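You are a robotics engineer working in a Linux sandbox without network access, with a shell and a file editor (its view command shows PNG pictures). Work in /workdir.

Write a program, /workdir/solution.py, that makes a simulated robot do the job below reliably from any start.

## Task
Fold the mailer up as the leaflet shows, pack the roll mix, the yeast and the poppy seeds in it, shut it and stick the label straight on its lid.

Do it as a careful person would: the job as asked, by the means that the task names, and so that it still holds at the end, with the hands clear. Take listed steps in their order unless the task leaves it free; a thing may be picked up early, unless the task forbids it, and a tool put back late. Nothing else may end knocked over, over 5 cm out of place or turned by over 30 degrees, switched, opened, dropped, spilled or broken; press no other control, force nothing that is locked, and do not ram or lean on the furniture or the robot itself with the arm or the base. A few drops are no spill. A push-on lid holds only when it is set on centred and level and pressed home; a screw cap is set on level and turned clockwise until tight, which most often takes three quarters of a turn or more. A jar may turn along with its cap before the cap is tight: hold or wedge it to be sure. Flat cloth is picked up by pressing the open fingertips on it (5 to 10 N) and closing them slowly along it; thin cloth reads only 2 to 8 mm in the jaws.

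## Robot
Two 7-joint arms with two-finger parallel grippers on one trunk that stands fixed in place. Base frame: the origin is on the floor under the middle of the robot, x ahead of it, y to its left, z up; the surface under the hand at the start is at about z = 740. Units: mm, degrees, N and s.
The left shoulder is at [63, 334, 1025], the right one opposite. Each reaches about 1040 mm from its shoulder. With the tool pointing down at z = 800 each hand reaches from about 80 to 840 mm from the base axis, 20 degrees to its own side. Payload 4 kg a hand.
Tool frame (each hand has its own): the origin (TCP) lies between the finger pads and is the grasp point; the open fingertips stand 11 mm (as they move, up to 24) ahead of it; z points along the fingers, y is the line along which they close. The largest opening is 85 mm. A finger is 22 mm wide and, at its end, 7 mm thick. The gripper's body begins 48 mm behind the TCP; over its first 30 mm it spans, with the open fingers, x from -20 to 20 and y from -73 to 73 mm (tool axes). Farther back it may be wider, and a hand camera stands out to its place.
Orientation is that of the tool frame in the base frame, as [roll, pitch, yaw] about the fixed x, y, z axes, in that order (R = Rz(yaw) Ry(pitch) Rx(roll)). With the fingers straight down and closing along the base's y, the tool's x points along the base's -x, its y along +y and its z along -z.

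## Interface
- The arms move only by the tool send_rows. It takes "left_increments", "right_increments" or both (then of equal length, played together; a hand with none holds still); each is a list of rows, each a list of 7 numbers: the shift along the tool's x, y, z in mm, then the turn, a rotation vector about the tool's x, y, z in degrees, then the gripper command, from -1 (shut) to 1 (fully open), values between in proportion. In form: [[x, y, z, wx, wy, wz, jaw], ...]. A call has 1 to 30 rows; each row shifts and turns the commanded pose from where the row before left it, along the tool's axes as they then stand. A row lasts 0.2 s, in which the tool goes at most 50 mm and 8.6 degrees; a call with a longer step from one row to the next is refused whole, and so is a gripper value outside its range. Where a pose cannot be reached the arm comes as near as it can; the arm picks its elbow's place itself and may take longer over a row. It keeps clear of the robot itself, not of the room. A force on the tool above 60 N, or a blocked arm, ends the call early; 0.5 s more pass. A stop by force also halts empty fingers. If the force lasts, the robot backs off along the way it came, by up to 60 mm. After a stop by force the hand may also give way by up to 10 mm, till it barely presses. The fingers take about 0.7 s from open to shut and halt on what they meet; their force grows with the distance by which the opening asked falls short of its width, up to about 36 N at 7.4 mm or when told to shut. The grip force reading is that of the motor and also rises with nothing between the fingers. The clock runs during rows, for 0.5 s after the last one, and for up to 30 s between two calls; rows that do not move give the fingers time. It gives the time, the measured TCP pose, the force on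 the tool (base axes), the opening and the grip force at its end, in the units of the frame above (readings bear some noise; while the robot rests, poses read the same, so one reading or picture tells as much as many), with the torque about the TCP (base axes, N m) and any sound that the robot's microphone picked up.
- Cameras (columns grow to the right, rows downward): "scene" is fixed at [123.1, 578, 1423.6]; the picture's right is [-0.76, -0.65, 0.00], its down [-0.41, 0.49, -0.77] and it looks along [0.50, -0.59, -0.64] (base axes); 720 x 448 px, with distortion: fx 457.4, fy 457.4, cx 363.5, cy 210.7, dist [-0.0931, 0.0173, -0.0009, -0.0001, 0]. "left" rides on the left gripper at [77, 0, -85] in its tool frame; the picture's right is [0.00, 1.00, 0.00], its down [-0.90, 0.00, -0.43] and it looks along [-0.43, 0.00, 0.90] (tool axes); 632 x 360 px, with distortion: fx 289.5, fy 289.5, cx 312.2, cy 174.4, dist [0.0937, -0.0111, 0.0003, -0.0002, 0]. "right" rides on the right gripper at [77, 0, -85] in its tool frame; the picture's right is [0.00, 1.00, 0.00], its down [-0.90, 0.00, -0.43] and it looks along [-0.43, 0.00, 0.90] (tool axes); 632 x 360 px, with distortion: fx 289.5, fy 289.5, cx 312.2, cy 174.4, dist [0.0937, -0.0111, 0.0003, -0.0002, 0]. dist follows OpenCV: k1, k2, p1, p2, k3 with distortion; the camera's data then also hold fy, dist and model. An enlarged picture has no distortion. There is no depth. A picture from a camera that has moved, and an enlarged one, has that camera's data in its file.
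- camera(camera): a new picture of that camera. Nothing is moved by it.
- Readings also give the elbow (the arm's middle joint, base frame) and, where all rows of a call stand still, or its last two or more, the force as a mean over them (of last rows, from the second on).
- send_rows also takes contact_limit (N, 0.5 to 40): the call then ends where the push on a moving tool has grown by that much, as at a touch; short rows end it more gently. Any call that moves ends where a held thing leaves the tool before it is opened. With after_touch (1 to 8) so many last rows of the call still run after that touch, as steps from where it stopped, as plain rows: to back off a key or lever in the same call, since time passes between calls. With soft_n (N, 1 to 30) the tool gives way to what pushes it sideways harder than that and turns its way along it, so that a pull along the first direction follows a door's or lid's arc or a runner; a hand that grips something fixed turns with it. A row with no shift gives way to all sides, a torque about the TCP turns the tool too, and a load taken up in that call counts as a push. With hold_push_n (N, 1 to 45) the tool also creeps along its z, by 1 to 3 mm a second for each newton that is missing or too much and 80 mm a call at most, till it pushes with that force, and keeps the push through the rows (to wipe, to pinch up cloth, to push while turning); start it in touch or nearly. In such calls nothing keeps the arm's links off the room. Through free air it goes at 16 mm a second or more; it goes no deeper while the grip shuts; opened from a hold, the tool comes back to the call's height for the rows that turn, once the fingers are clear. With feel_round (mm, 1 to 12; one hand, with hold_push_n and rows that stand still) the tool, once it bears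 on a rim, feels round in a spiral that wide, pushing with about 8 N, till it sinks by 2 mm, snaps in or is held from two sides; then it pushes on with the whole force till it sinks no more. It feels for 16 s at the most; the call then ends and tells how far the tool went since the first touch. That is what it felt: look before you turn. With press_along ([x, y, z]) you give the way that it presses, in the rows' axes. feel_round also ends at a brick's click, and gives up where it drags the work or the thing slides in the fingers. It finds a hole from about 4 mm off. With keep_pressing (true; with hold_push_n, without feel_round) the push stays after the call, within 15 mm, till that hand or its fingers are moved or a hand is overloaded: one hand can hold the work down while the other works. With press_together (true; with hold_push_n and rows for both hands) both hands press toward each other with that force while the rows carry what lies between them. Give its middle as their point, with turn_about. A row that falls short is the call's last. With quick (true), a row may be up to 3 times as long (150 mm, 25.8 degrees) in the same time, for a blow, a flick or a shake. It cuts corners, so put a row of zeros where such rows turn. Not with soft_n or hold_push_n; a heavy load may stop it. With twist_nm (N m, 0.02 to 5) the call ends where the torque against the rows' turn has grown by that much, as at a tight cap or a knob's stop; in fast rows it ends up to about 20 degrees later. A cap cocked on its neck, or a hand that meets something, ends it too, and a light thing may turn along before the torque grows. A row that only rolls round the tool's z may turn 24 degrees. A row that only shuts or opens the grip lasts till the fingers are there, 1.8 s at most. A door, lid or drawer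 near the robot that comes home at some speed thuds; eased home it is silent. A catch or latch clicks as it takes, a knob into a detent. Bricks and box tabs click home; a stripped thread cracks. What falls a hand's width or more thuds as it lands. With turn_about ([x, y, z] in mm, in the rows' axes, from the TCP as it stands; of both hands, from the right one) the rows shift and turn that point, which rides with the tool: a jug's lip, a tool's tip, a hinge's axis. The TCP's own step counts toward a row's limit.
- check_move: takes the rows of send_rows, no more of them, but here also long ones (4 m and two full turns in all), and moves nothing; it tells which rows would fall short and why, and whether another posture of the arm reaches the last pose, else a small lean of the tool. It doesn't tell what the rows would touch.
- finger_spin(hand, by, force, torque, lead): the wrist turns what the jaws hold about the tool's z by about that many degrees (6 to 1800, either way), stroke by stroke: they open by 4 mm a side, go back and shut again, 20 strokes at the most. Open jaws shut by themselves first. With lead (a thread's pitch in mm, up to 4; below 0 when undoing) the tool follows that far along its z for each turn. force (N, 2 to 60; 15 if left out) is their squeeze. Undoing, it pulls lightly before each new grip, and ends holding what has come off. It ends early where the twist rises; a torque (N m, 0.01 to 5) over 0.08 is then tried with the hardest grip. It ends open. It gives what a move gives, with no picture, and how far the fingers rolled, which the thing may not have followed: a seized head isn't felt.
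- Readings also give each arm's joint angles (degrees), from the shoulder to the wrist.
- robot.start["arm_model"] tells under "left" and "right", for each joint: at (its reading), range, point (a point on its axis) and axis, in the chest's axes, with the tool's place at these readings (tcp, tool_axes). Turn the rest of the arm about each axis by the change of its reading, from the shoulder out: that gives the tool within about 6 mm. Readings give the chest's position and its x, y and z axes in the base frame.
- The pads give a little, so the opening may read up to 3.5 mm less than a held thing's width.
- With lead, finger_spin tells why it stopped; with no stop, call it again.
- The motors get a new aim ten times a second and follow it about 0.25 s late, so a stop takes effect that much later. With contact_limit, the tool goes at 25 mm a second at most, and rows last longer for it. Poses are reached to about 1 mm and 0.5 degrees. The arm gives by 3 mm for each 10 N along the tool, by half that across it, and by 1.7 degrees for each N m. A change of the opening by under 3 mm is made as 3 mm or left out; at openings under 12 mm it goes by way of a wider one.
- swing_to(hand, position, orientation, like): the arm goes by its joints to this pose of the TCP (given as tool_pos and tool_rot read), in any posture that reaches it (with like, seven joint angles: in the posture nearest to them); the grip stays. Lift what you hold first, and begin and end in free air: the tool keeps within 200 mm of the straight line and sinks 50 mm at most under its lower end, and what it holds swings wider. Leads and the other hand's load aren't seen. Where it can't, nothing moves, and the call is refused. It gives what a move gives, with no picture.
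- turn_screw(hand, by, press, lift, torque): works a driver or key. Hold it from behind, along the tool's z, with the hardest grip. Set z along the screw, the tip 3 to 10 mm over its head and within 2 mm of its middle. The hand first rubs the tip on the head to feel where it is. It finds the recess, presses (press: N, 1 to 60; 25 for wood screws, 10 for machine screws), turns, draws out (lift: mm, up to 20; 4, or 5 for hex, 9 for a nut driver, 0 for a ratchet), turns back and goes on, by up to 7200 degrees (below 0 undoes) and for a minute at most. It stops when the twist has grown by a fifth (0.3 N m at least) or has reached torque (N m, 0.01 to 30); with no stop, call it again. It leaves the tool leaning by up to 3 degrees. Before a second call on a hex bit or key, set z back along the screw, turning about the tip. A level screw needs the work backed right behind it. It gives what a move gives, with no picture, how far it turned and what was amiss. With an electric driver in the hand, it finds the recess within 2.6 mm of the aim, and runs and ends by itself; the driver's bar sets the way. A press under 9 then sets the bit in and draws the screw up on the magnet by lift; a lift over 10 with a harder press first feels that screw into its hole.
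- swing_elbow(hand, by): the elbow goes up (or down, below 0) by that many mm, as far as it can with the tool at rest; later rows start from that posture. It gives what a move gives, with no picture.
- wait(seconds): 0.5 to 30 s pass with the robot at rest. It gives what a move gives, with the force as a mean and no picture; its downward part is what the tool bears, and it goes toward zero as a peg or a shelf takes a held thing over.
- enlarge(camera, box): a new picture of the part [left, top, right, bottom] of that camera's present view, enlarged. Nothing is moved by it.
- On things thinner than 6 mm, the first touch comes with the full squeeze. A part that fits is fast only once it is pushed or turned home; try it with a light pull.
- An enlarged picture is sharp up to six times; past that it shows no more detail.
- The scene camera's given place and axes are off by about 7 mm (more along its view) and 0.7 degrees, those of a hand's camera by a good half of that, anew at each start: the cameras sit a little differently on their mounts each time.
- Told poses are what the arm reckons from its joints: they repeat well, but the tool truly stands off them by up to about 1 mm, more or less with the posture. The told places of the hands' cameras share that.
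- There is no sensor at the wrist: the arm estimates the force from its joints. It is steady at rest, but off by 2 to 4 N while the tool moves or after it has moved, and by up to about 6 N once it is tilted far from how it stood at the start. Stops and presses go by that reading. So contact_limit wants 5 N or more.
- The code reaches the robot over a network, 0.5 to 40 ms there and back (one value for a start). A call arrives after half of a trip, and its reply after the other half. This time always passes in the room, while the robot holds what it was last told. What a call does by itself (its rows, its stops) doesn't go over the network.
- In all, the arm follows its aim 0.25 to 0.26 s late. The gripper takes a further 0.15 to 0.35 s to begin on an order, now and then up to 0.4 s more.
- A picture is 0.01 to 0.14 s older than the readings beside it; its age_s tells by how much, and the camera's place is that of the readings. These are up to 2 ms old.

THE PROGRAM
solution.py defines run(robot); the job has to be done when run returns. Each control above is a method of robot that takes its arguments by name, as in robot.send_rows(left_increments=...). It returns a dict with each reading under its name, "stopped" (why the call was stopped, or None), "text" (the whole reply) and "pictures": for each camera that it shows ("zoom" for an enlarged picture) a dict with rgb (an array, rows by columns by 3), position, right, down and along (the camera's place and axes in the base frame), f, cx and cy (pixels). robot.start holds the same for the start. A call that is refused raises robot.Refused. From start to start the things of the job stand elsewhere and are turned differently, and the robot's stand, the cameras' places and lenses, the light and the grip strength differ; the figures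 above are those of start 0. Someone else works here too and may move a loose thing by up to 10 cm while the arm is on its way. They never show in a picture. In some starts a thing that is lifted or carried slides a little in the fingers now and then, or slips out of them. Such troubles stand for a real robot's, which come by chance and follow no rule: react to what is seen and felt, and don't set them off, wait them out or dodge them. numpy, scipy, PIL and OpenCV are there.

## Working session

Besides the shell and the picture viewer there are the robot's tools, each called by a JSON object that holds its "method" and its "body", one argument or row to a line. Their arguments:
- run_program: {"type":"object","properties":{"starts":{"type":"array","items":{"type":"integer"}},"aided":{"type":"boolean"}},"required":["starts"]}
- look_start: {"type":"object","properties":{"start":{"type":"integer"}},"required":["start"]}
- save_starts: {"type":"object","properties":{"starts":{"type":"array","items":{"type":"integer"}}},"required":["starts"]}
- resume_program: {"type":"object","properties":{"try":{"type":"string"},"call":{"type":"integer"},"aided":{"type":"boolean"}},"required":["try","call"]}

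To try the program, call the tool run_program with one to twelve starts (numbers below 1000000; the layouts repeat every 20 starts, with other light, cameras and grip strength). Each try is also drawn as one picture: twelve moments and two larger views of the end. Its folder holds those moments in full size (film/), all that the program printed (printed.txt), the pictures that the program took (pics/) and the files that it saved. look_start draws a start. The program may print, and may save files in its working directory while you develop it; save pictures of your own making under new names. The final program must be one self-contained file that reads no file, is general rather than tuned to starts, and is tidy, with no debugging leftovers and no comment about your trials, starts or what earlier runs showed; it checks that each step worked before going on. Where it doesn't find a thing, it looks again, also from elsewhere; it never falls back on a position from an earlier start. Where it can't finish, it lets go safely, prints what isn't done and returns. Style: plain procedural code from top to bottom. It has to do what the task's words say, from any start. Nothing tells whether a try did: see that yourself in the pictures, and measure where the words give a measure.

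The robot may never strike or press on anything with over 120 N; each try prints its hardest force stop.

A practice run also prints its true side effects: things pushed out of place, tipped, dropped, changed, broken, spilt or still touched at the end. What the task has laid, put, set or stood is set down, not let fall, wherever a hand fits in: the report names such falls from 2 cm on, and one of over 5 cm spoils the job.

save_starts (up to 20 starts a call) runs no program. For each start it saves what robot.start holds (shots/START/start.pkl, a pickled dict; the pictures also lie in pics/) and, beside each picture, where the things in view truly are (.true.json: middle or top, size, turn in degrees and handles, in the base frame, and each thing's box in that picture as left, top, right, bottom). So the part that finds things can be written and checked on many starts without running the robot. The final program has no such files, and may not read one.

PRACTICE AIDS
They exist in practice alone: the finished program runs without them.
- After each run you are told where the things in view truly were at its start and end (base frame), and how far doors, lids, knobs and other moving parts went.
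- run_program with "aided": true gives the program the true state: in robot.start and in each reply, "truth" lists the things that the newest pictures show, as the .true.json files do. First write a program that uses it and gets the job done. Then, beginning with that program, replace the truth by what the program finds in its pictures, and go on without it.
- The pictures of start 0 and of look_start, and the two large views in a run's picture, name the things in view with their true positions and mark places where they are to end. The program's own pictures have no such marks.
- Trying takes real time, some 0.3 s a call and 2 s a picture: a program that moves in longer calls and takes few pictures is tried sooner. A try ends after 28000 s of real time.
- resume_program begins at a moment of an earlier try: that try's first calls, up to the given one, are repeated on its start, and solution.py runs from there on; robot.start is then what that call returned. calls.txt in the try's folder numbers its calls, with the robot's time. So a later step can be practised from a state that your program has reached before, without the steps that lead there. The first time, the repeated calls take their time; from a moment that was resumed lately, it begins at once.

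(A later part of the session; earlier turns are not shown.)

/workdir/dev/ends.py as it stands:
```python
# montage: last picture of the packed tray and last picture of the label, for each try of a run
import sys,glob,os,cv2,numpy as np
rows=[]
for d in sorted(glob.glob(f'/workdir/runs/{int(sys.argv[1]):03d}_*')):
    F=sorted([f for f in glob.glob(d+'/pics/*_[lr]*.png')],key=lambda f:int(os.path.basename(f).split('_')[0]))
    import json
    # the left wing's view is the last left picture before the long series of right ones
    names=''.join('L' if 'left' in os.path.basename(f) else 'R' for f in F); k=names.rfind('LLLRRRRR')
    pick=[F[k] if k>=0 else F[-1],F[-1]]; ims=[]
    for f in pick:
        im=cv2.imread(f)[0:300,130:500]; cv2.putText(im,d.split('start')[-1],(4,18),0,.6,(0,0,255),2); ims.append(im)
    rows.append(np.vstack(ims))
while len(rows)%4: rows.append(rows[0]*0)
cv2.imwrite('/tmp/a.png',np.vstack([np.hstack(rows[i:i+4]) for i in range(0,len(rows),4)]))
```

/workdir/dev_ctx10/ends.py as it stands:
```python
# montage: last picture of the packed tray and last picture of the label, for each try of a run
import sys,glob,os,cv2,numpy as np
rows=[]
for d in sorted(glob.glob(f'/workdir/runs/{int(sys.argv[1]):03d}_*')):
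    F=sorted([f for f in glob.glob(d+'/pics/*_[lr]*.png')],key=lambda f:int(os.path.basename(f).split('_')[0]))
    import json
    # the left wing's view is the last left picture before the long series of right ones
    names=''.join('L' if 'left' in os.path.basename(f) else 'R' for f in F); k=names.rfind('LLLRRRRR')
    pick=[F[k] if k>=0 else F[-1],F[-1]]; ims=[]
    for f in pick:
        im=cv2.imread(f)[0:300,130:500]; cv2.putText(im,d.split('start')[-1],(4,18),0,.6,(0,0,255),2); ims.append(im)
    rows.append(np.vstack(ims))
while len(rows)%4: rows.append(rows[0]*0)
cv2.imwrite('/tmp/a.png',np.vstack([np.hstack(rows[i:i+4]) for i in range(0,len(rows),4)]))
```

{"method": "run_program", "body": {
  "starts": [276,281,283,284,287,289,290,292]
}}

```text
start 276: the program ran to its end; ended at 1282 s after 750 calls; force stops 0; side effects: none; picture: runs/073_start276/film.png
truly, at the start (base frame, mm): mailer middle [467.0, -2.0, 741.0], turned -58.0 degrees; roll mix middle [642.0, 319.0, 756.0], turned 34.0 degrees; mailer inside top [470.0, 0.0, 743.0], turned -58.0 degrees; yeast middle [411.0, 258.0, 750.0], turned -2.0 degrees; poppy seeds middle [495.0, 279.0, 750.0], turned -175.0 degrees; label middle [632.0, -314.0, 815.0], turned -64.0 degrees; mailer right front ear middle [457.0, -150.0, 741.0], turned to -0.0 degrees (shut 90.0, open 0.0); mailer right outer wall middle [534.0, -110.0, 741.0], turned to -0.0 degrees (shut 90.0, open 0.0); mailer front wall middle [392.0, -48.0, 741.0], turned to 0.0 degrees (shut 90.0, open 0.0); mailer right wall top middle [551.0, -138.0, 741.0], turned to 0.0 degrees (shut 90.0, open 0.0); mailer left lid wing middle [559.0, 183.0, 741.0], turned to 0.0 degrees (shut 90.0, open 0.0); mailer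 right inner wall middle [568.0, -165.0, 741.0], turned to 0.0 degrees (shut 90.0, open 0.0); mailer left back ear middle [477.0, 147.0, 741.0], turned to 0.0 degrees (shut 90.0, open 0.0); mailer right back ear middle [604.0, -59.0, 741.0], turned to 0.0 degrees (shut 90.0, open 0.0); mailer back wall middle [542.0, 45.0, 741.0], turned to -0.0 degrees (shut 90.0, open 0.0); mailer left inner wall middle [366.0, 161.0, 741.0], turned to 0.0 degrees (shut 90.0, open 0.0)
truly, at the end (base frame, mm): mailer middle [563.0, 91.0, 741.0], turned -89.0 degrees; label middle [563.0, 66.0, 799.0], turned -88.0 degrees; mailer left wall top middle [561.0, 186.0, 800.0], turned to 87.7 degrees (shut 90.0, open 0.0); mailer right wall top middle [566.0, -4.0, 800.0], turned to 85.4 degrees (shut 90.0, open 0.0); label feeder middle [664.0, -299.0, 777.0], turned -64.0 degrees; mailer left outer wall middle [561.0, 190.0, 771.0], turned to 89.5 degrees (shut 90.0, open 0.0); mailer right outer wall middle [566.0, -7.0, 771.0], turned to 89.5 degrees (shut 90.0, open 0.0); mailer left inner wall middle [561.0, 182.0, 771.0], turned to 91.6 degrees (shut 90.0, open 0.0); mailer left lid wing middle [562.0, 176.0, 776.0], turned to 95.3 degrees (shut 90.0, open 0.0); mailer right inner wall middle [565.0, 0.0, 772.0], turned to 93.8 degrees (shut 90.0, open 0.0); mailer right lid wing middle [566.0, 6.0, 776.0], turned to 94.2 degrees (shut 90.0, open 0.0); mailer front wall middle [504.0, 90.0, 770.0], turned to 89.4 degrees (shut 90.0, open 0.0); mailer tuck flap middle [507.0, 90.0, 769.0], turned to 88.0 degrees (shut 90.0, open 0.0); mailer lid middle [564.0, 91.0, 797.0], turned to 91.5 degrees (shut 90.0, open 0.0)
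truly, parts that move: mailer right front ear turns from 90 (shut) to 0 (open) degrees: -0 at the start, -32.2 to 122.8 on the way, 89.5 at the end; mailer right outer wall turns from 90 (shut) to 0 (open) degrees: -0 at the start, -0.1 to 90.5 on the way, 89.5 at the end; mailer front wall turns from 90 (shut) to 0 (open) degrees: 0 at the start, 0 to 149.3 on the way, 89.4 at the end; mailer right wall top turns from 90 (shut) to 0 (open) degrees: 0 at the start, -3 to 88.1 on the way, 85.4 at the end; mailer left lid wing turns from 90 (shut) to 0 (open) degrees: 0 at the start, 0 to 160.7 on the way, 95.3 at the end; mailer right inner wall turns from 90 (shut) to 0 (open) degrees: 0 at the start, 0 to 140.2 on the way, 93.8 at the end; mailer left back ear turns from 90 (shut) to 0 (open) degrees: 0 at the start, -66.3 to 124 on the way, 89.5 at the end; mailer right back ear turns from 90 (shut) to 0 (open) degrees: 0 at the start, -66.3 to 120.6 on the way, 89.5 at the end
The mailer is folded, packed, shut and labelled.

start 281: the program ran to its end; ended at 1358 s after 774 calls; force stops 0; side effects: none; picture: runs/073_start281/film.png
truly, at the start (base frame, mm): mailer middle [401.0, 103.0, 741.0], turned -104.0 degrees; roll mix middle [614.0, 396.0, 756.0], turned -65.0 degrees; mailer inside top [405.0, 102.0, 743.0], turned -104.0 degrees; yeast middle [407.0, 440.0, 750.0], turned -83.0 degrees; poppy seeds middle [559.0, 270.0, 750.0], turned 98.0 degrees; label middle [534.0, -235.0, 815.0], turned -78.0 degrees; mailer right outer wall middle [370.0, -21.0, 741.0], turned to -0.0 degrees (shut 90.0, open 0.0); mailer right wall top middle [363.0, -53.0, 741.0], turned to 0.0 degrees (shut 90.0, open 0.0); mailer right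 inner wall middle [355.0, -84.0, 741.0], turned to 0.0 degrees (shut 90.0, open 0.0); mailer right back ear middle [456.0, -36.0, 741.0], turned to 0.0 degrees (shut 90.0, open 0.0); mailer right front ear middle [288.0, 6.0, 741.0], turned to -0.0 degrees (shut 90.0, open 0.0); mailer left inner wall middle [446.0, 289.0, 741.0], turned to 0.0 degrees (shut 90.0, open 0.0); mailer back wall middle [486.0, 82.0, 741.0], turned to -0.0 degrees (shut 90.0, open 0.0); mailer front wall middle [315.0, 123.0, 741.0], turned to 0.0 degrees (shut 90.0, open 0.0); mailer left wall top middle [439.0, 258.0, 741.0], turned to 0.0 degrees (shut 90.0, open 0.0); mailer right lid wing middle [546.0, -44.0, 741.0], turned to 0.0 degrees (shut 90.0, open 0.0)
truly, at the end (base frame, mm): label middle [563.0, 141.0, 799.0], turned -90.0 degrees; label feeder middle [569.0, -227.0, 777.0], turned -78.0 degrees; mailer left wall top middle [560.0, 260.0, 800.0], turned to 89.4 degrees (shut 90.0, open 0.0); mailer right wall top middle [562.0, 70.0, 800.0], turned to 85.1 degrees (shut 90.0, open 0.0); mailer left outer wall middle [560.0, 264.0, 771.0], turned to 89.5 degrees (shut 90.0, open 0.0); mailer right outer wall middle [562.0, 66.0, 771.0], turned to 89.5 degrees (shut 90.0, open 0.0); mailer left inner wall middle [560.0, 256.0, 771.0], turned to 89.9 degrees (shut 90.0, open 0.0); mailer right inner wall middle [562.0, 74.0, 772.0], turned to 94.2 degrees (shut 90.0, open 0.0); mailer right lid wing middle [562.0, 79.0, 776.0], turned to 93.4 degrees (shut 90.0, open 0.0); mailer front wall middle [502.0, 164.0, 770.0], turned to 89.3 degrees (shut 90.0, open 0.0); mailer tuck flap middle [505.0, 164.0, 769.0], turned to 88.0 degrees (shut 90.0, open 0.0); mailer lid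 middle [562.0, 165.0, 797.0], turned to 91.5 degrees (shut 90.0, open 0.0)
truly, parts that move: mailer right outer wall turns from 90 (shut) to 0 (open) degrees: -0 at the start, -0.4 to 90.5 on the way, 89.5 at the end; mailer right wall top turns from 90 (shut) to 0 (open) degrees: 0 at the start, -3 to 86.8 on the way, 85.1 at the end; mailer right inner wall turns from 90 (shut) to 0 (open) degrees: 0 at the start, 0 to 140.1 on the way, 94.2 at the end; mailer right back ear turns from 90 (shut) to 0 (open) degrees: 0 at the start, -63.2 to 120.4 on the way, 89.5 at the end; mailer right front ear turns from 90 (shut) to 0 (open) degrees: -0 at the start, -29.5 to 119.9 on the way, 89.5 at the end; mailer left inner wall turns from 90 (shut) to 0 (open) degrees: 0 at the start, 0 to 140.3 on the way, 89.9 at the end; mailer back wall turns from 90 (shut) to 0 (open) degrees: -0 at the start, -0 to 157.6 on the way, 90.8 at the end; mailer front wall turns from 90 (shut) to 0 (open) degrees: 0 at the start, 0 to 148.8 on the way, 89.3 at the end
The mailer is folded, packed, shut and labelled.

start 283: the program ran to its end; ended at 1326 s after 777 calls; force stops 0; side effects: none; picture: runs/073_start283/film.png
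truly, at the start (base frame, mm): mailer middle [429.0, 58.0, 741.0], turned -78.0 degrees; roll mix middle [552.0, 302.0, 756.0], turned 164.0 degrees; mailer inside top [433.0, 59.0, 743.0], turned -78.0 degrees; yeast middle [526.0, 396.0, 750.0], turned -22.0 degrees; poppy seeds middle [552.0, 484.0, 750.0], turned -125.0 degrees; label middle [650.0, -226.0, 815.0], turned -122.0 degrees; mailer right front ear middle [369.0, -78.0, 741.0], turned to -0.0 degrees (shut 90.0, open 0.0); mailer front wall middle [343.0, 40.0, 741.0], turned to 0.0 degrees (shut 90.0, open 0.0); mailer right outer wall middle [455.0, -67.0, 741.0], turned to -0.0 degrees (shut 90.0, open 0.0); mailer right wall top middle [462.0, -99.0, 741.0], turned to 0.0 degrees (shut 90.0, open 0.0); mailer right inner wall middle [468.0, -130.0, 741.0], turned to 0.0 degrees (shut 90.0, open 0.0); mailer left inner wall middle [391.0, 245.0, 741.0], turned to 0.0 degrees (shut 90.0, open 0.0); mailer right back ear middle [539.0, -43.0, 741.0], turned to 0.0 degrees (shut 90.0, open 0.0); mailer left wall top middle [397.0, 214.0, 741.0], turned to 0.0 degrees (shut 90.0, open 0.0); mailer back wall middle [516.0, 76.0, 741.0], turned to -0.0 degrees (shut 90.0, open 0.0); mailer left back ear middle [490.0, 194.0, 741.0], turned to 0.0 degrees (shut 90.0, open 0.0)
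truly, at the end (base frame, mm): label middle [566.0, 155.0, 799.0], turned -90.0 degrees; mailer left wall top middle [563.0, 274.0, 800.0], turned to 85.6 degrees (shut 90.0, open 0.0); mailer right wall top middle [563.0, 84.0, 800.0], turned to 88.0 degrees (shut 90.0, open 0.0); mailer left outer wall middle [563.0, 278.0, 771.0], turned to 89.5 degrees (shut 90.0, open 0.0); mailer right outer wall middle [563.0, 80.0, 771.0], turned to 89.5 degrees (shut 90.0, open 0.0); mailer left inner wall middle [563.0, 270.0, 772.0], turned to 93.7 degrees (shut 90.0, open 0.0); mailer right inner wall middle [563.0, 88.0, 771.0], turned to 91.3 degrees (shut 90.0, open 0.0); mailer right lid wing middle [564.0, 95.0, 776.0], turned to 98.0 degrees (shut 90.0, open 0.0); mailer left lid wing middle [563.0, 263.0, 776.0], turned to 98.0 degrees (shut 90.0, open 0.0); label feeder middle [681.0, -245.0, 777.0], turned -122.0 degrees; mailer front wall middle [504.0, 179.0, 770.0], turned to 89.6 degrees (shut 90.0, open 0.0); mailer tuck flap middle [507.0, 179.0, 769.0], turned to 88.0 degrees (shut 90.0, open 0.0); mailer lid middle [564.0, 179.0, 797.0], turned to 91.5 degrees (shut 90.0, open 0.0)
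truly, parts that move: mailer right front ear turns from 90 (shut) to 0 (open) degrees: -0 at the start, -35.1 to 123.4 on the way, 89.5 at the end; mailer front wall turns from 90 (shut) to 0 (open) degrees: 0 at the start, 0 to 150.1 on the way, 89.6 at the end; mailer right outer wall turns from 90 (shut) to 0 (open) degrees: -0 at the start, -0.2 to 90.8 on the way, 89.5 at the end; mailer right wall top turns from 90 (shut) to 0 (open) degrees: 0 at the start, -2.6 to 91.2 on the way, 88 at the end; mailer right inner wall turns from 90 (shut) to 0 (open) degrees: 0 at the start, 0 to 140.5 on the way, 91.3 at the end; mailer left inner wall turns from 90 (shut) to 0 (open) degrees: 0 at the start, 0 to 140.3 on the way, 93.7 at the end; mailer right back ear turns from 90 (shut) to 0 (open) degrees: 0 at the start, -61.6 to 123.6 on the way, 89.5 at the end; mailer left wall top turns from 90 (shut) to 0 (open) degrees: 0 at the start, -2.8 to 86.4 on the way, 85.6 at the end
The mailer is folded, packed, shut and labelled.

start 284: the program ran to its end; ended at 1289 s after 737 calls; force stops 0; side effects: none; picture: runs/073_start284/film.png
truly, at the start (base frame, mm): mailer middle [376.0, 89.0, 741.0], turned -101.0 degrees; roll mix middle [542.0, 251.0, 756.0], turned -22.0 degrees; mailer inside top [380.0, 88.0, 743.0], turned -101.0 degrees; yeast middle [373.0, 413.0, 750.0], turned 85.0 degrees; poppy seeds middle [494.0, 410.0, 750.0], turned 29.0 degrees; label middle [436.0, -353.0, 815.0], turned -78.0 degrees; mailer right outer wall middle [353.0, -36.0, 741.0], turned to -0.0 degrees (shut 90.0, open 0.0); mailer right wall top middle [347.0, -68.0, 741.0], turned to 0.0 degrees (shut 90.0, open 0.0); mailer right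 back ear middle [439.0, -46.0, 741.0], turned to 0.0 degrees (shut 90.0, open 0.0); mailer right inner wall middle [341.0, -99.0, 741.0], turned to 0.0 degrees (shut 90.0, open 0.0); mailer right front ear middle [269.0, -14.0, 741.0], turned to -0.0 degrees (shut 90.0, open 0.0); mailer back wall middle [463.0, 73.0, 741.0], turned to -0.0 degrees (shut 90.0, open 0.0); mailer right lid wing middle [529.0, -50.0, 741.0], turned to 0.0 degrees (shut 90.0, open 0.0); mailer front wall middle [290.0, 105.0, 741.0], turned to 0.0 degrees (shut 90.0, open 0.0); mailer left inner wall middle [412.0, 277.0, 741.0], turned to 0.0 degrees (shut 90.0, open 0.0); mailer lid middle [548.0, 57.0, 741.0], turned to -0.0 degrees (shut 90.0, open 0.0)
truly, at the end (base frame, mm): label middle [559.0, 44.0, 799.0], turned -90.0 degrees; label feeder middle [470.0, -346.0, 777.0], turned -78.0 degrees; mailer right wall top middle [559.0, -29.0, 800.0], turned to 88.0 degrees (shut 90.0, open 0.0); mailer left wall top middle [563.0, 161.0, 800.0], turned to 88.0 degrees (shut 90.0, open 0.0); mailer right outer wall middle [559.0, -32.0, 771.0], turned to 89.5 degrees (shut 90.0, open 0.0); mailer left outer wall middle [563.0, 165.0, 771.0], turned to 89.5 degrees (shut 90.0, open 0.0); mailer right inner wall middle [559.0, -25.0, 771.0], turned to 91.3 degrees (shut 90.0, open 0.0); mailer right lid wing middle [560.0, -19.0, 776.0], turned to 94.8 degrees (shut 90.0, open 0.0); mailer left inner wall middle [563.0, 158.0, 771.0], turned to 91.3 degrees (shut 90.0, open 0.0); mailer front wall middle [502.0, 67.0, 770.0], turned to 89.4 degrees (shut 90.0, open 0.0); mailer tuck flap middle [505.0, 67.0, 769.0], turned to 88.0 degrees (shut 90.0, open 0.0); mailer lid middle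 [562.0, 66.0, 797.0], turned to 91.5 degrees (shut 90.0, open 0.0)
truly, parts that move: mailer right outer wall turns from 90 (shut) to 0 (open) degrees: -0 at the start, -0.1 to 91.1 on the way, 89.5 at the end; mailer right wall top turns from 90 (shut) to 0 (open) degrees: 0 at the start, -2.7 to 89.6 on the way, 88 at the end; mailer right back ear turns from 90 (shut) to 0 (open) degrees: 0 at the start, -61 to 120.9 on the way, 89.5 at the end; mailer right inner wall turns from 90 (shut) to 0 (open) degrees: 0 at the start, 0 to 140 on the way, 91.3 at the end; mailer right front ear turns from 90 (shut) to 0 (open) degrees: -0 at the start, -35.9 to 123.2 on the way, 89.5 at the end; mailer back wall turns from 90 (shut) to 0 (open) degrees: -0 at the start, -0 to 157 on the way, 90.8 at the end; mailer right lid wing turns from 90 (shut) to 0 (open) degrees: 0 at the start, 0 to 159.7 on the way, 94.8 at the end; mailer front wall turns from 90 (shut) to 0 (open) degrees: 0 at the start, 0 to 150.2 on the way, 89.4 at the end
The mailer is folded, packed, shut and labelled.

start 287: the program ran to its end; ended at 1333 s after 762 calls; force stops 0; side effects: none; picture: runs/073_start287/film.png
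truly, at the start (base frame, mm): mailer middle [509.0, -124.0, 741.0], turned -95.0 degrees; roll mix middle [707.0, 158.0, 756.0], turned 92.0 degrees; mailer inside top [513.0, -124.0, 743.0], turned -95.0 degrees; yeast middle [423.0, 126.0, 750.0], turned -47.0 degrees; poppy seeds middle [525.0, 281.0, 750.0], turned 145.0 degrees; label middle [567.0, -449.0, 815.0], turned -55.0 degrees; mailer right outer wall middle [497.0, -251.0, 741.0], turned to -0.0 degrees (shut 90.0, open 0.0); mailer right wall top middle [494.0, -283.0, 741.0], turned to 0.0 degrees (shut 90.0, open 0.0); mailer right inner wall middle [491.0, -314.0, 741.0], turned to 0.0 degrees (shut 90.0, open 0.0); mailer right front ear middle [411.0, -236.0, 741.0], turned to -0.0 degrees (shut 90.0, open 0.0); mailer right back ear middle [584.0, -252.0, 741.0], turned to 0.0 degrees (shut 90.0, open 0.0); mailer left inner wall middle [527.0, 67.0, 741.0], turned to 0.0 degrees (shut 90.0, open 0.0); label feeder middle [596.0, -429.0, 777.0], turned -55.0 degrees; mailer left wall top middle [524.0, 36.0, 741.0], turned to 0.0 degrees (shut 90.0, open 0.0); mailer front wall middle [421.0, -115.0, 741.0], turned to 0.0 degrees (shut 90.0, open 0.0); mailer back wall middle [597.0, -132.0, 741.0], turned to -0.0 degrees (shut 90.0, open 0.0)
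truly, at the end (base frame, mm): label middle [557.0, 46.0, 799.0], turned -91.0 degrees; label feeder middle [596.0, -429.0, 777.0], turned -55.0 degrees; mailer right wall top middle [559.0, -25.0, 800.0], turned to 82.9 degrees (shut 90.0, open 0.0); mailer left wall top middle [561.0, 165.0, 800.0], turned to 85.3 degrees (shut 90.0, open 0.0); mailer left outer wall middle [561.0, 169.0, 771.0], turned to 89.5 degrees (shut 90.0, open 0.0); mailer right outer wall middle [559.0, -29.0, 771.0], turned to 89.6 degrees (shut 90.0, open 0.0); mailer right inner wall middle [559.0, -21.0, 772.0], turned to 96.3 degrees (shut 90.0, open 0.0); mailer left inner wall middle [560.0, 161.0, 772.0], turned to 94.0 degrees (shut 90.0, open 0.0); mailer right lid wing middle [560.0, -15.0, 776.0], turned to 94.9 degrees (shut 90.0, open 0.0); mailer left lid wing middle [561.0, 155.0, 776.0], turned to 94.6 degrees (shut 90.0, open 0.0); mailer front wall middle [501.0, 70.0, 770.0], turned to 89.6 degrees (shut 90.0, open 0.0); mailer tuck flap middle [504.0, 70.0, 769.0], turned to 88.0 degrees (shut 90.0, open 0.0); mailer lid middle [561.0, 70.0, 797.0], turned to 91.5 degrees (shut 90.0, open 0.0)
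truly, parts that move: mailer right outer wall turns from 90 (shut) to 0 (open) degrees: -0 at the start, -0.2 to 90.5 on the way, 89.6 at the end; mailer right wall top turns from 90 (shut) to 0 (open) degrees: 0 at the start, -3.1 to 85.6 on the way, 82.9 at the end; mailer right inner wall turns from 90 (shut) to 0 (open) degrees: 0 at the start, 0 to 140.3 on the way, 96.3 at the end; mailer right front ear turns from 90 (shut) to 0 (open) degrees: -0 at the start, -28.9 to 122.2 on the way, 89.5 at the end; mailer right back ear turns from 90 (shut) to 0 (open) degrees: 0 at the start, -62.8 to 121.6 on the way, 89.5 at the end; mailer left inner wall turns from 90 (shut) to 0 (open) degrees: 0 at the start, 0 to 140.6 on the way, 94 at the end; mailer left wall top turns from 90 (shut) to 0 (open) degrees: 0 at the start, -2.7 to 86.8 on the way, 85.3 at the end; mailer front wall turns from 90 (shut) to 0 (open) degrees: 0 at the start, 0 to 148.6 on the way, 89.6 at the end
The mailer is folded, packed, shut and labelled.

start 289: the program ran to its end; ended at 1300 s after 750 calls; force stops 0; side effects: none; picture: runs/073_start289/film.png
truly, at the start (base frame, mm): mailer middle [370.0, 5.0, 741.0], turned -107.0 degrees; roll mix middle [694.0, 277.0, 756.0], turned 95.0 degrees; mailer inside top [374.0, 4.0, 743.0], turned -107.0 degrees; yeast middle [493.0, 349.0, 750.0], turned 39.0 degrees; poppy seeds middle [566.0, 160.0, 750.0], turned 180.0 degrees; label middle [443.0, -317.0, 815.0], turned -74.0 degrees; mailer lid middle [536.0, -47.0, 741.0], turned to -0.0 degrees (shut 90.0, open 0.0); mailer right lid wing middle [505.0, -151.0, 741.0], turned to 0.0 degrees (shut 90.0, open 0.0); mailer tuck flap middle [615.0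, -72.0, 741.0], turned to -0.0 degrees (shut 90.0, open 0.0); mailer back wall middle [454.0, -21.0, 741.0], turned to -0.0 degrees (shut 90.0, open 0.0); mailer right back ear middle [416.0, -136.0, 741.0], turned to 0.0 degrees (shut 90.0, open 0.0); mailer left lid wing middle [570.0, 56.0, 741.0], turned to 0.0 degrees (shut 90.0, open 0.0); mailer left inner wall middle [428.0, 188.0, 741.0], turned to 0.0 degrees (shut 90.0, open 0.0); label feeder middle [477.0, -308.0, 777.0], turned -74.0 degrees; mailer left back ear middle [489.0, 95.0, 741.0], turned to 0.0 degrees (shut 90.0, open 0.0); mailer left wall top middle [418.0, 158.0, 741.0], turned to 0.0 degrees (shut 90.0, open 0.0)
truly, at the end (base frame, mm): label middle [564.0, 66.0, 799.0], turned -88.0 degrees; label feeder middle [477.0, -308.0, 777.0], turned -74.0 degrees; mailer left wall top middle [560.0, 184.0, 800.0], turned to 86.5 degrees (shut 90.0, open 0.0); mailer right wall top middle [564.0, -7.0, 800.0], turned to 85.6 degrees (shut 90.0, open 0.0); mailer left outer wall middle [560.0, 187.0, 771.0], turned to 89.5 degrees (shut 90.0, open 0.0); mailer right outer wall middle [564.0, -10.0, 771.0], turned to 89.5 degrees (shut 90.0, open 0.0); mailer left inner wall middle [560.0, 180.0, 771.0], turned to 92.7 degrees (shut 90.0, open 0.0); mailer right inner wall middle [564.0, -3.0, 772.0], turned to 93.6 degrees (shut 90.0, open 0.0); mailer right lid wing middle [564.0, 4.0, 776.0], turned to 95.4 degrees (shut 90.0, open 0.0); mailer front wall middle [503.0, 87.0, 770.0], turned to 89.4 degrees (shut 90.0, open 0.0); mailer tuck flap middle [506.0, 88.0, 769.0], turned to 88.0 degrees (shut 90.0, open 0.0); mailer lid middle [563.0, 89.0, 797.0], turned to 91.5 degrees (shut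 90.0, open 0.0)
truly, parts that move: mailer lid turns from 90 (shut) to 0 (open) degrees: -0 at the start, -6.3 to 91.5 on the way, 91.5 at the end; mailer right lid wing turns from 90 (shut) to 0 (open) degrees: 0 at the start, -1.3 to 160.8 on the way, 95.4 at the end; mailer tuck flap turns from 90 (shut) to 0 (open) degrees: -0 at the start, -0 to 121.4 on the way, 88 at the end; mailer back wall turns from 90 (shut) to 0 (open) degrees: -0 at the start, -0 to 156.3 on the way, 90.8 at the end; mailer right back ear turns from 90 (shut) to 0 (open) degrees: 0 at the start, -58.3 to 124.9 on the way, 89.5 at the end; mailer left lid wing turns from 90 (shut) to 0 (open) degrees: 0 at the start, 0 to 160.8 on the way, 95.7 at the end; mailer left inner wall turns from 90 (shut) to 0 (open) degrees: 0 at the start, 0 to 140.4 on the way, 92.7 at the end; mailer left back ear turns from 90 (shut) to 0 (open) degrees: 0 at the start, -58.3 to 125.1 on the way, 89.5 at the end
The mailer is folded, packed, shut and labelled.

start 290: the program ran to its end; ended at 1455 s after 841 calls; force stops 1, the hardest at 60 N; side effects: none; picture: runs/073_start290/film.png
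truly, at the start (base frame, mm): mailer middle [358.0, -98.0, 741.0], turned -71.0 degrees; roll mix middle [605.0, 128.0, 756.0], turned 175.0 degrees; mailer inside top [362.0, -96.0, 743.0], turned -71.0 degrees; yeast middle [352.0, 286.0, 750.0], turned 120.0 degrees; poppy seeds middle [405.0, 187.0, 750.0], turned -3.0 degrees; label middle [549.0, -366.0, 815.0], turned -73.0 degrees; mailer right back ear middle [479.0, -184.0, 741.0], turned to 0.0 degrees (shut 90.0, open 0.0); mailer right outer wall middle [399.0, -218.0, 741.0], turned to -0.0 degrees (shut 90.0, open 0.0); mailer back wall middle [442.0, -69.0, 741.0], turned to -0.0 degrees (shut 90.0, open 0.0); mailer right wall top middle [410.0, -249.0, 741.0], turned to 0.0 degrees (shut 90.0, open 0.0); mailer right inner wall middle [420.0, -279.0, 741.0], turned to 0.0 degrees (shut 90.0, open 0.0); mailer right lid wing middle [559.0, -143.0, 741.0], turned to 0.0 degrees (shut 90.0, open 0.0); mailer lid middle [523.0, -41.0, 741.0], turned to -0.0 degrees (shut 90.0, open 0.0); mailer right front ear middle [315.0, -240.0, 741.0], turned to -0.0 degrees (shut 90.0, open 0.0); mailer front wall middle [275.0, -126.0, 741.0], turned to 0.0 degrees (shut 90.0, open 0.0); mailer left lid wing middle [489.0, 62.0, 741.0], turned to 0.0 degrees (shut 90.0, open 0.0)
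truly, at the end (base frame, mm): label middle [561.0, 35.0, 799.0], turned -95.0 degrees; label feeder middle [583.0, -355.0, 777.0], turned -73.0 degrees; mailer right wall top middle [555.0, -35.0, 800.0], turned to 85.9 degrees (shut 90.0, open 0.0); mailer left wall top middle [574.0, 154.0, 800.0], turned to 89.8 degrees (shut 90.0, open 0.0); mailer right outer wall middle [554.0, -39.0, 771.0], turned to 89.5 degrees (shut 90.0, open 0.0); mailer left outer wall middle [574.0, 158.0, 771.0], turned to 89.5 degrees (shut 90.0, open 0.0); mailer right inner wall middle [555.0, -31.0, 771.0], turned to 93.3 degrees (shut 90.0, open 0.0); mailer right lid wing middle [556.0, -25.0, 776.0], turned to 95.4 degrees (shut 90.0, open 0.0); mailer left inner wall middle [574.0, 150.0, 771.0], turned to 89.5 degrees (shut 90.0, open 0.0); mailer lid middle [565.0, 59.0, 797.0], turned to 91.5 degrees (shut 90.0, open 0.0); mailer front wall middle [505.0, 66.0, 770.0], turned to 89.4 degrees (shut 90.0, open 0.0); mailer tuck flap middle [508.0, 65.0, 769.0], turned to 88.0 degrees (shut 90.0, open 0.0)
truly, parts that move: mailer right back ear turns from 90 (shut) to 0 (open) degrees: 0 at the start, -62.4 to 121.7 on the way, 89.5 at the end; mailer right outer wall turns from 90 (shut) to 0 (open) degrees: -0 at the start, -0.1 to 90.5 on the way, 89.5 at the end; mailer back wall turns from 90 (shut) to 0 (open) degrees: -0 at the start, -0 to 157.6 on the way, 90.8 at the end; mailer right wall top turns from 90 (shut) to 0 (open) degrees: 0 at the start, -2.9 to 86.8 on the way, 85.9 at the end; mailer right inner wall turns from 90 (shut) to 0 (open) degrees: 0 at the start, 0 to 140.4 on the way, 93.3 at the end; mailer right lid wing turns from 90 (shut) to 0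 (open) degrees: 0 at the start, -0.2 to 160.8 on the way, 95.4 at the end; mailer lid turns from 90 (shut) to 0 (open) degrees: -0 at the start, -5.3 to 91.5 on the way, 91.5 at the end; mailer right front ear turns from 90 (shut) to 0 (open) degrees: -0 at the start, -28.8 to 123.5 on the way, 89.5 at the end
Could not break the creases of the front and back walls: an arm was stopped: stopped in row 2 (right hand): the force on the tool passed its limit at 60 N (the readings are from after the stop); the commanded pose is now the measured one.
The mailer is folded, packed, shut and labelled.

start 292: the program ran to its end; ended at 1390 s after 781 calls; force stops 0; side effects: none; picture: runs/073_start292/film.png
truly, at the start (base frame, mm): mailer middle [373.0, 236.0, 741.0], turned -106.0 degrees; roll mix middle [683.0, 452.0, 756.0], turned -106.0 degrees; mailer inside top [377.0, 235.0, 743.0], turned -106.0 degrees; yeast middle [511.0, 572.0, 750.0], turned -141.0 degrees; poppy seeds middle [713.0, 295.0, 750.0], turned -115.0 degrees; label middle [505.0, -227.0, 815.0], turned -64.0 degrees; mailer left inner wall middle [424.0, 421.0, 741.0], turned to 0.0 degrees (shut 90.0, open 0.0); mailer left wall top middle [416.0, 390.0, 741.0], turned to 0.0 degrees (shut 90.0, open 0.0); mailer left outer wall middle [407.0, 359.0, 741.0], turned to -0.0 degrees (shut 90.0, open 0.0); mailer right inner wall middle [322.0, 51.0, 741.0], turned to 0.0 degrees (shut 90.0, open 0.0); mailer right wall top middle [330.0, 82.0, 741.0], turned to 0.0 degrees (shut 90.0, open 0.0); mailer right back ear middle [424.0, 96.0, 741.0], turned to 0.0 degrees (shut 90.0, open 0.0); mailer right outer wall middle [339.0, 113.0, 741.0], turned to -0.0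 degrees (shut 90.0, open 0.0); mailer left back ear middle [489.0, 330.0, 741.0], turned to 0.0 degrees (shut 90.0, open 0.0); mailer left front ear middle [322.0, 376.0, 741.0], turned to -0.0 degrees (shut 90.0, open 0.0); mailer right lid wing middle [513.0, 85.0, 741.0], turned to 0.0 degrees (shut 90.0, open 0.0)
truly, at the end (base frame, mm): label middle [559.0, 141.0, 799.0], turned -93.0 degrees; label feeder middle [536.0, -211.0, 777.0], turned -64.0 degrees; mailer right wall top middle [556.0, 70.0, 800.0], turned to 84.4 degrees (shut 90.0, open 0.0); mailer left wall top middle [568.0, 260.0, 800.0], turned to 85.1 degrees (shut 90.0, open 0.0); mailer right outer wall middle [556.0, 67.0, 771.0], turned to 89.5 degrees (shut 90.0, open 0.0); mailer left outer wall middle [568.0, 264.0, 771.0], turned to 89.5 degrees (shut 90.0, open 0.0); mailer right inner wall middle [556.0, 74.0, 772.0], turned to 94.9 degrees (shut 90.0, open 0.0); mailer right lid wing middle [557.0, 81.0, 776.0], turned to 95.6 degrees (shut 90.0, open 0.0); mailer left inner wall middle [568.0, 257.0, 772.0], turned to 94.1 degrees (shut 90.0, open 0.0); mailer front wall middle [503.0, 169.0, 770.0], turned to 89.4 degrees (shut 90.0, open 0.0); mailer lid middle [563.0, 165.0, 797.0], turned to 91.5 degrees (shut 90.0, open 0.0); mailer tuck flap middle [506.0, 169.0, 769.0], turned to 88.0 degrees (shut 90.0, open 0.0)
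truly, parts that move: mailer left inner wall turns from 90 (shut) to 0 (open) degrees: 0 at the start, 0 to 140.6 on the way, 94.1 at the end; mailer left wall top turns from 90 (shut) to 0 (open) degrees: 0 at the start, -2.7 to 86.6 on the way, 85.1 at the end; mailer left outer wall turns from 90 (shut) to 0 (open) degrees: -0 at the start, -0 to 90.5 on the way, 89.5 at the end; mailer right inner wall turns from 90 (shut) to 0 (open) degrees: 0 at the start, 0 to 140.5 on the way, 94.9 at the end; mailer right wall top turns from 90 (shut) to 0 (open) degrees: 0 at the start, -2.6 to 86.8 on the way, 84.4 at the end; mailer right back ear turns from 90 (shut) to 0 (open) degrees: 0 at the start, -57.5 to 122.2 on the way, 89.5 at the end; mailer right outer wall turns from 90 (shut) to 0 (open) degrees: -0 at the start, -0.3 to 90.8 on the way, 89.5 at the end; mailer left back ear turns from 90 (shut) to 0 (open) degrees: 0 at the start, -57.5 to 125.9 on the way, 89.5 at the end
The mailer is folded, packed, shut and labelled.
```

```bash
cd /workdir && cmp solution.py dev/final_d.py && echo "solution.py is final_d"; python3 dev/ends.py 73
```

```text
solution.py is final_d
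```

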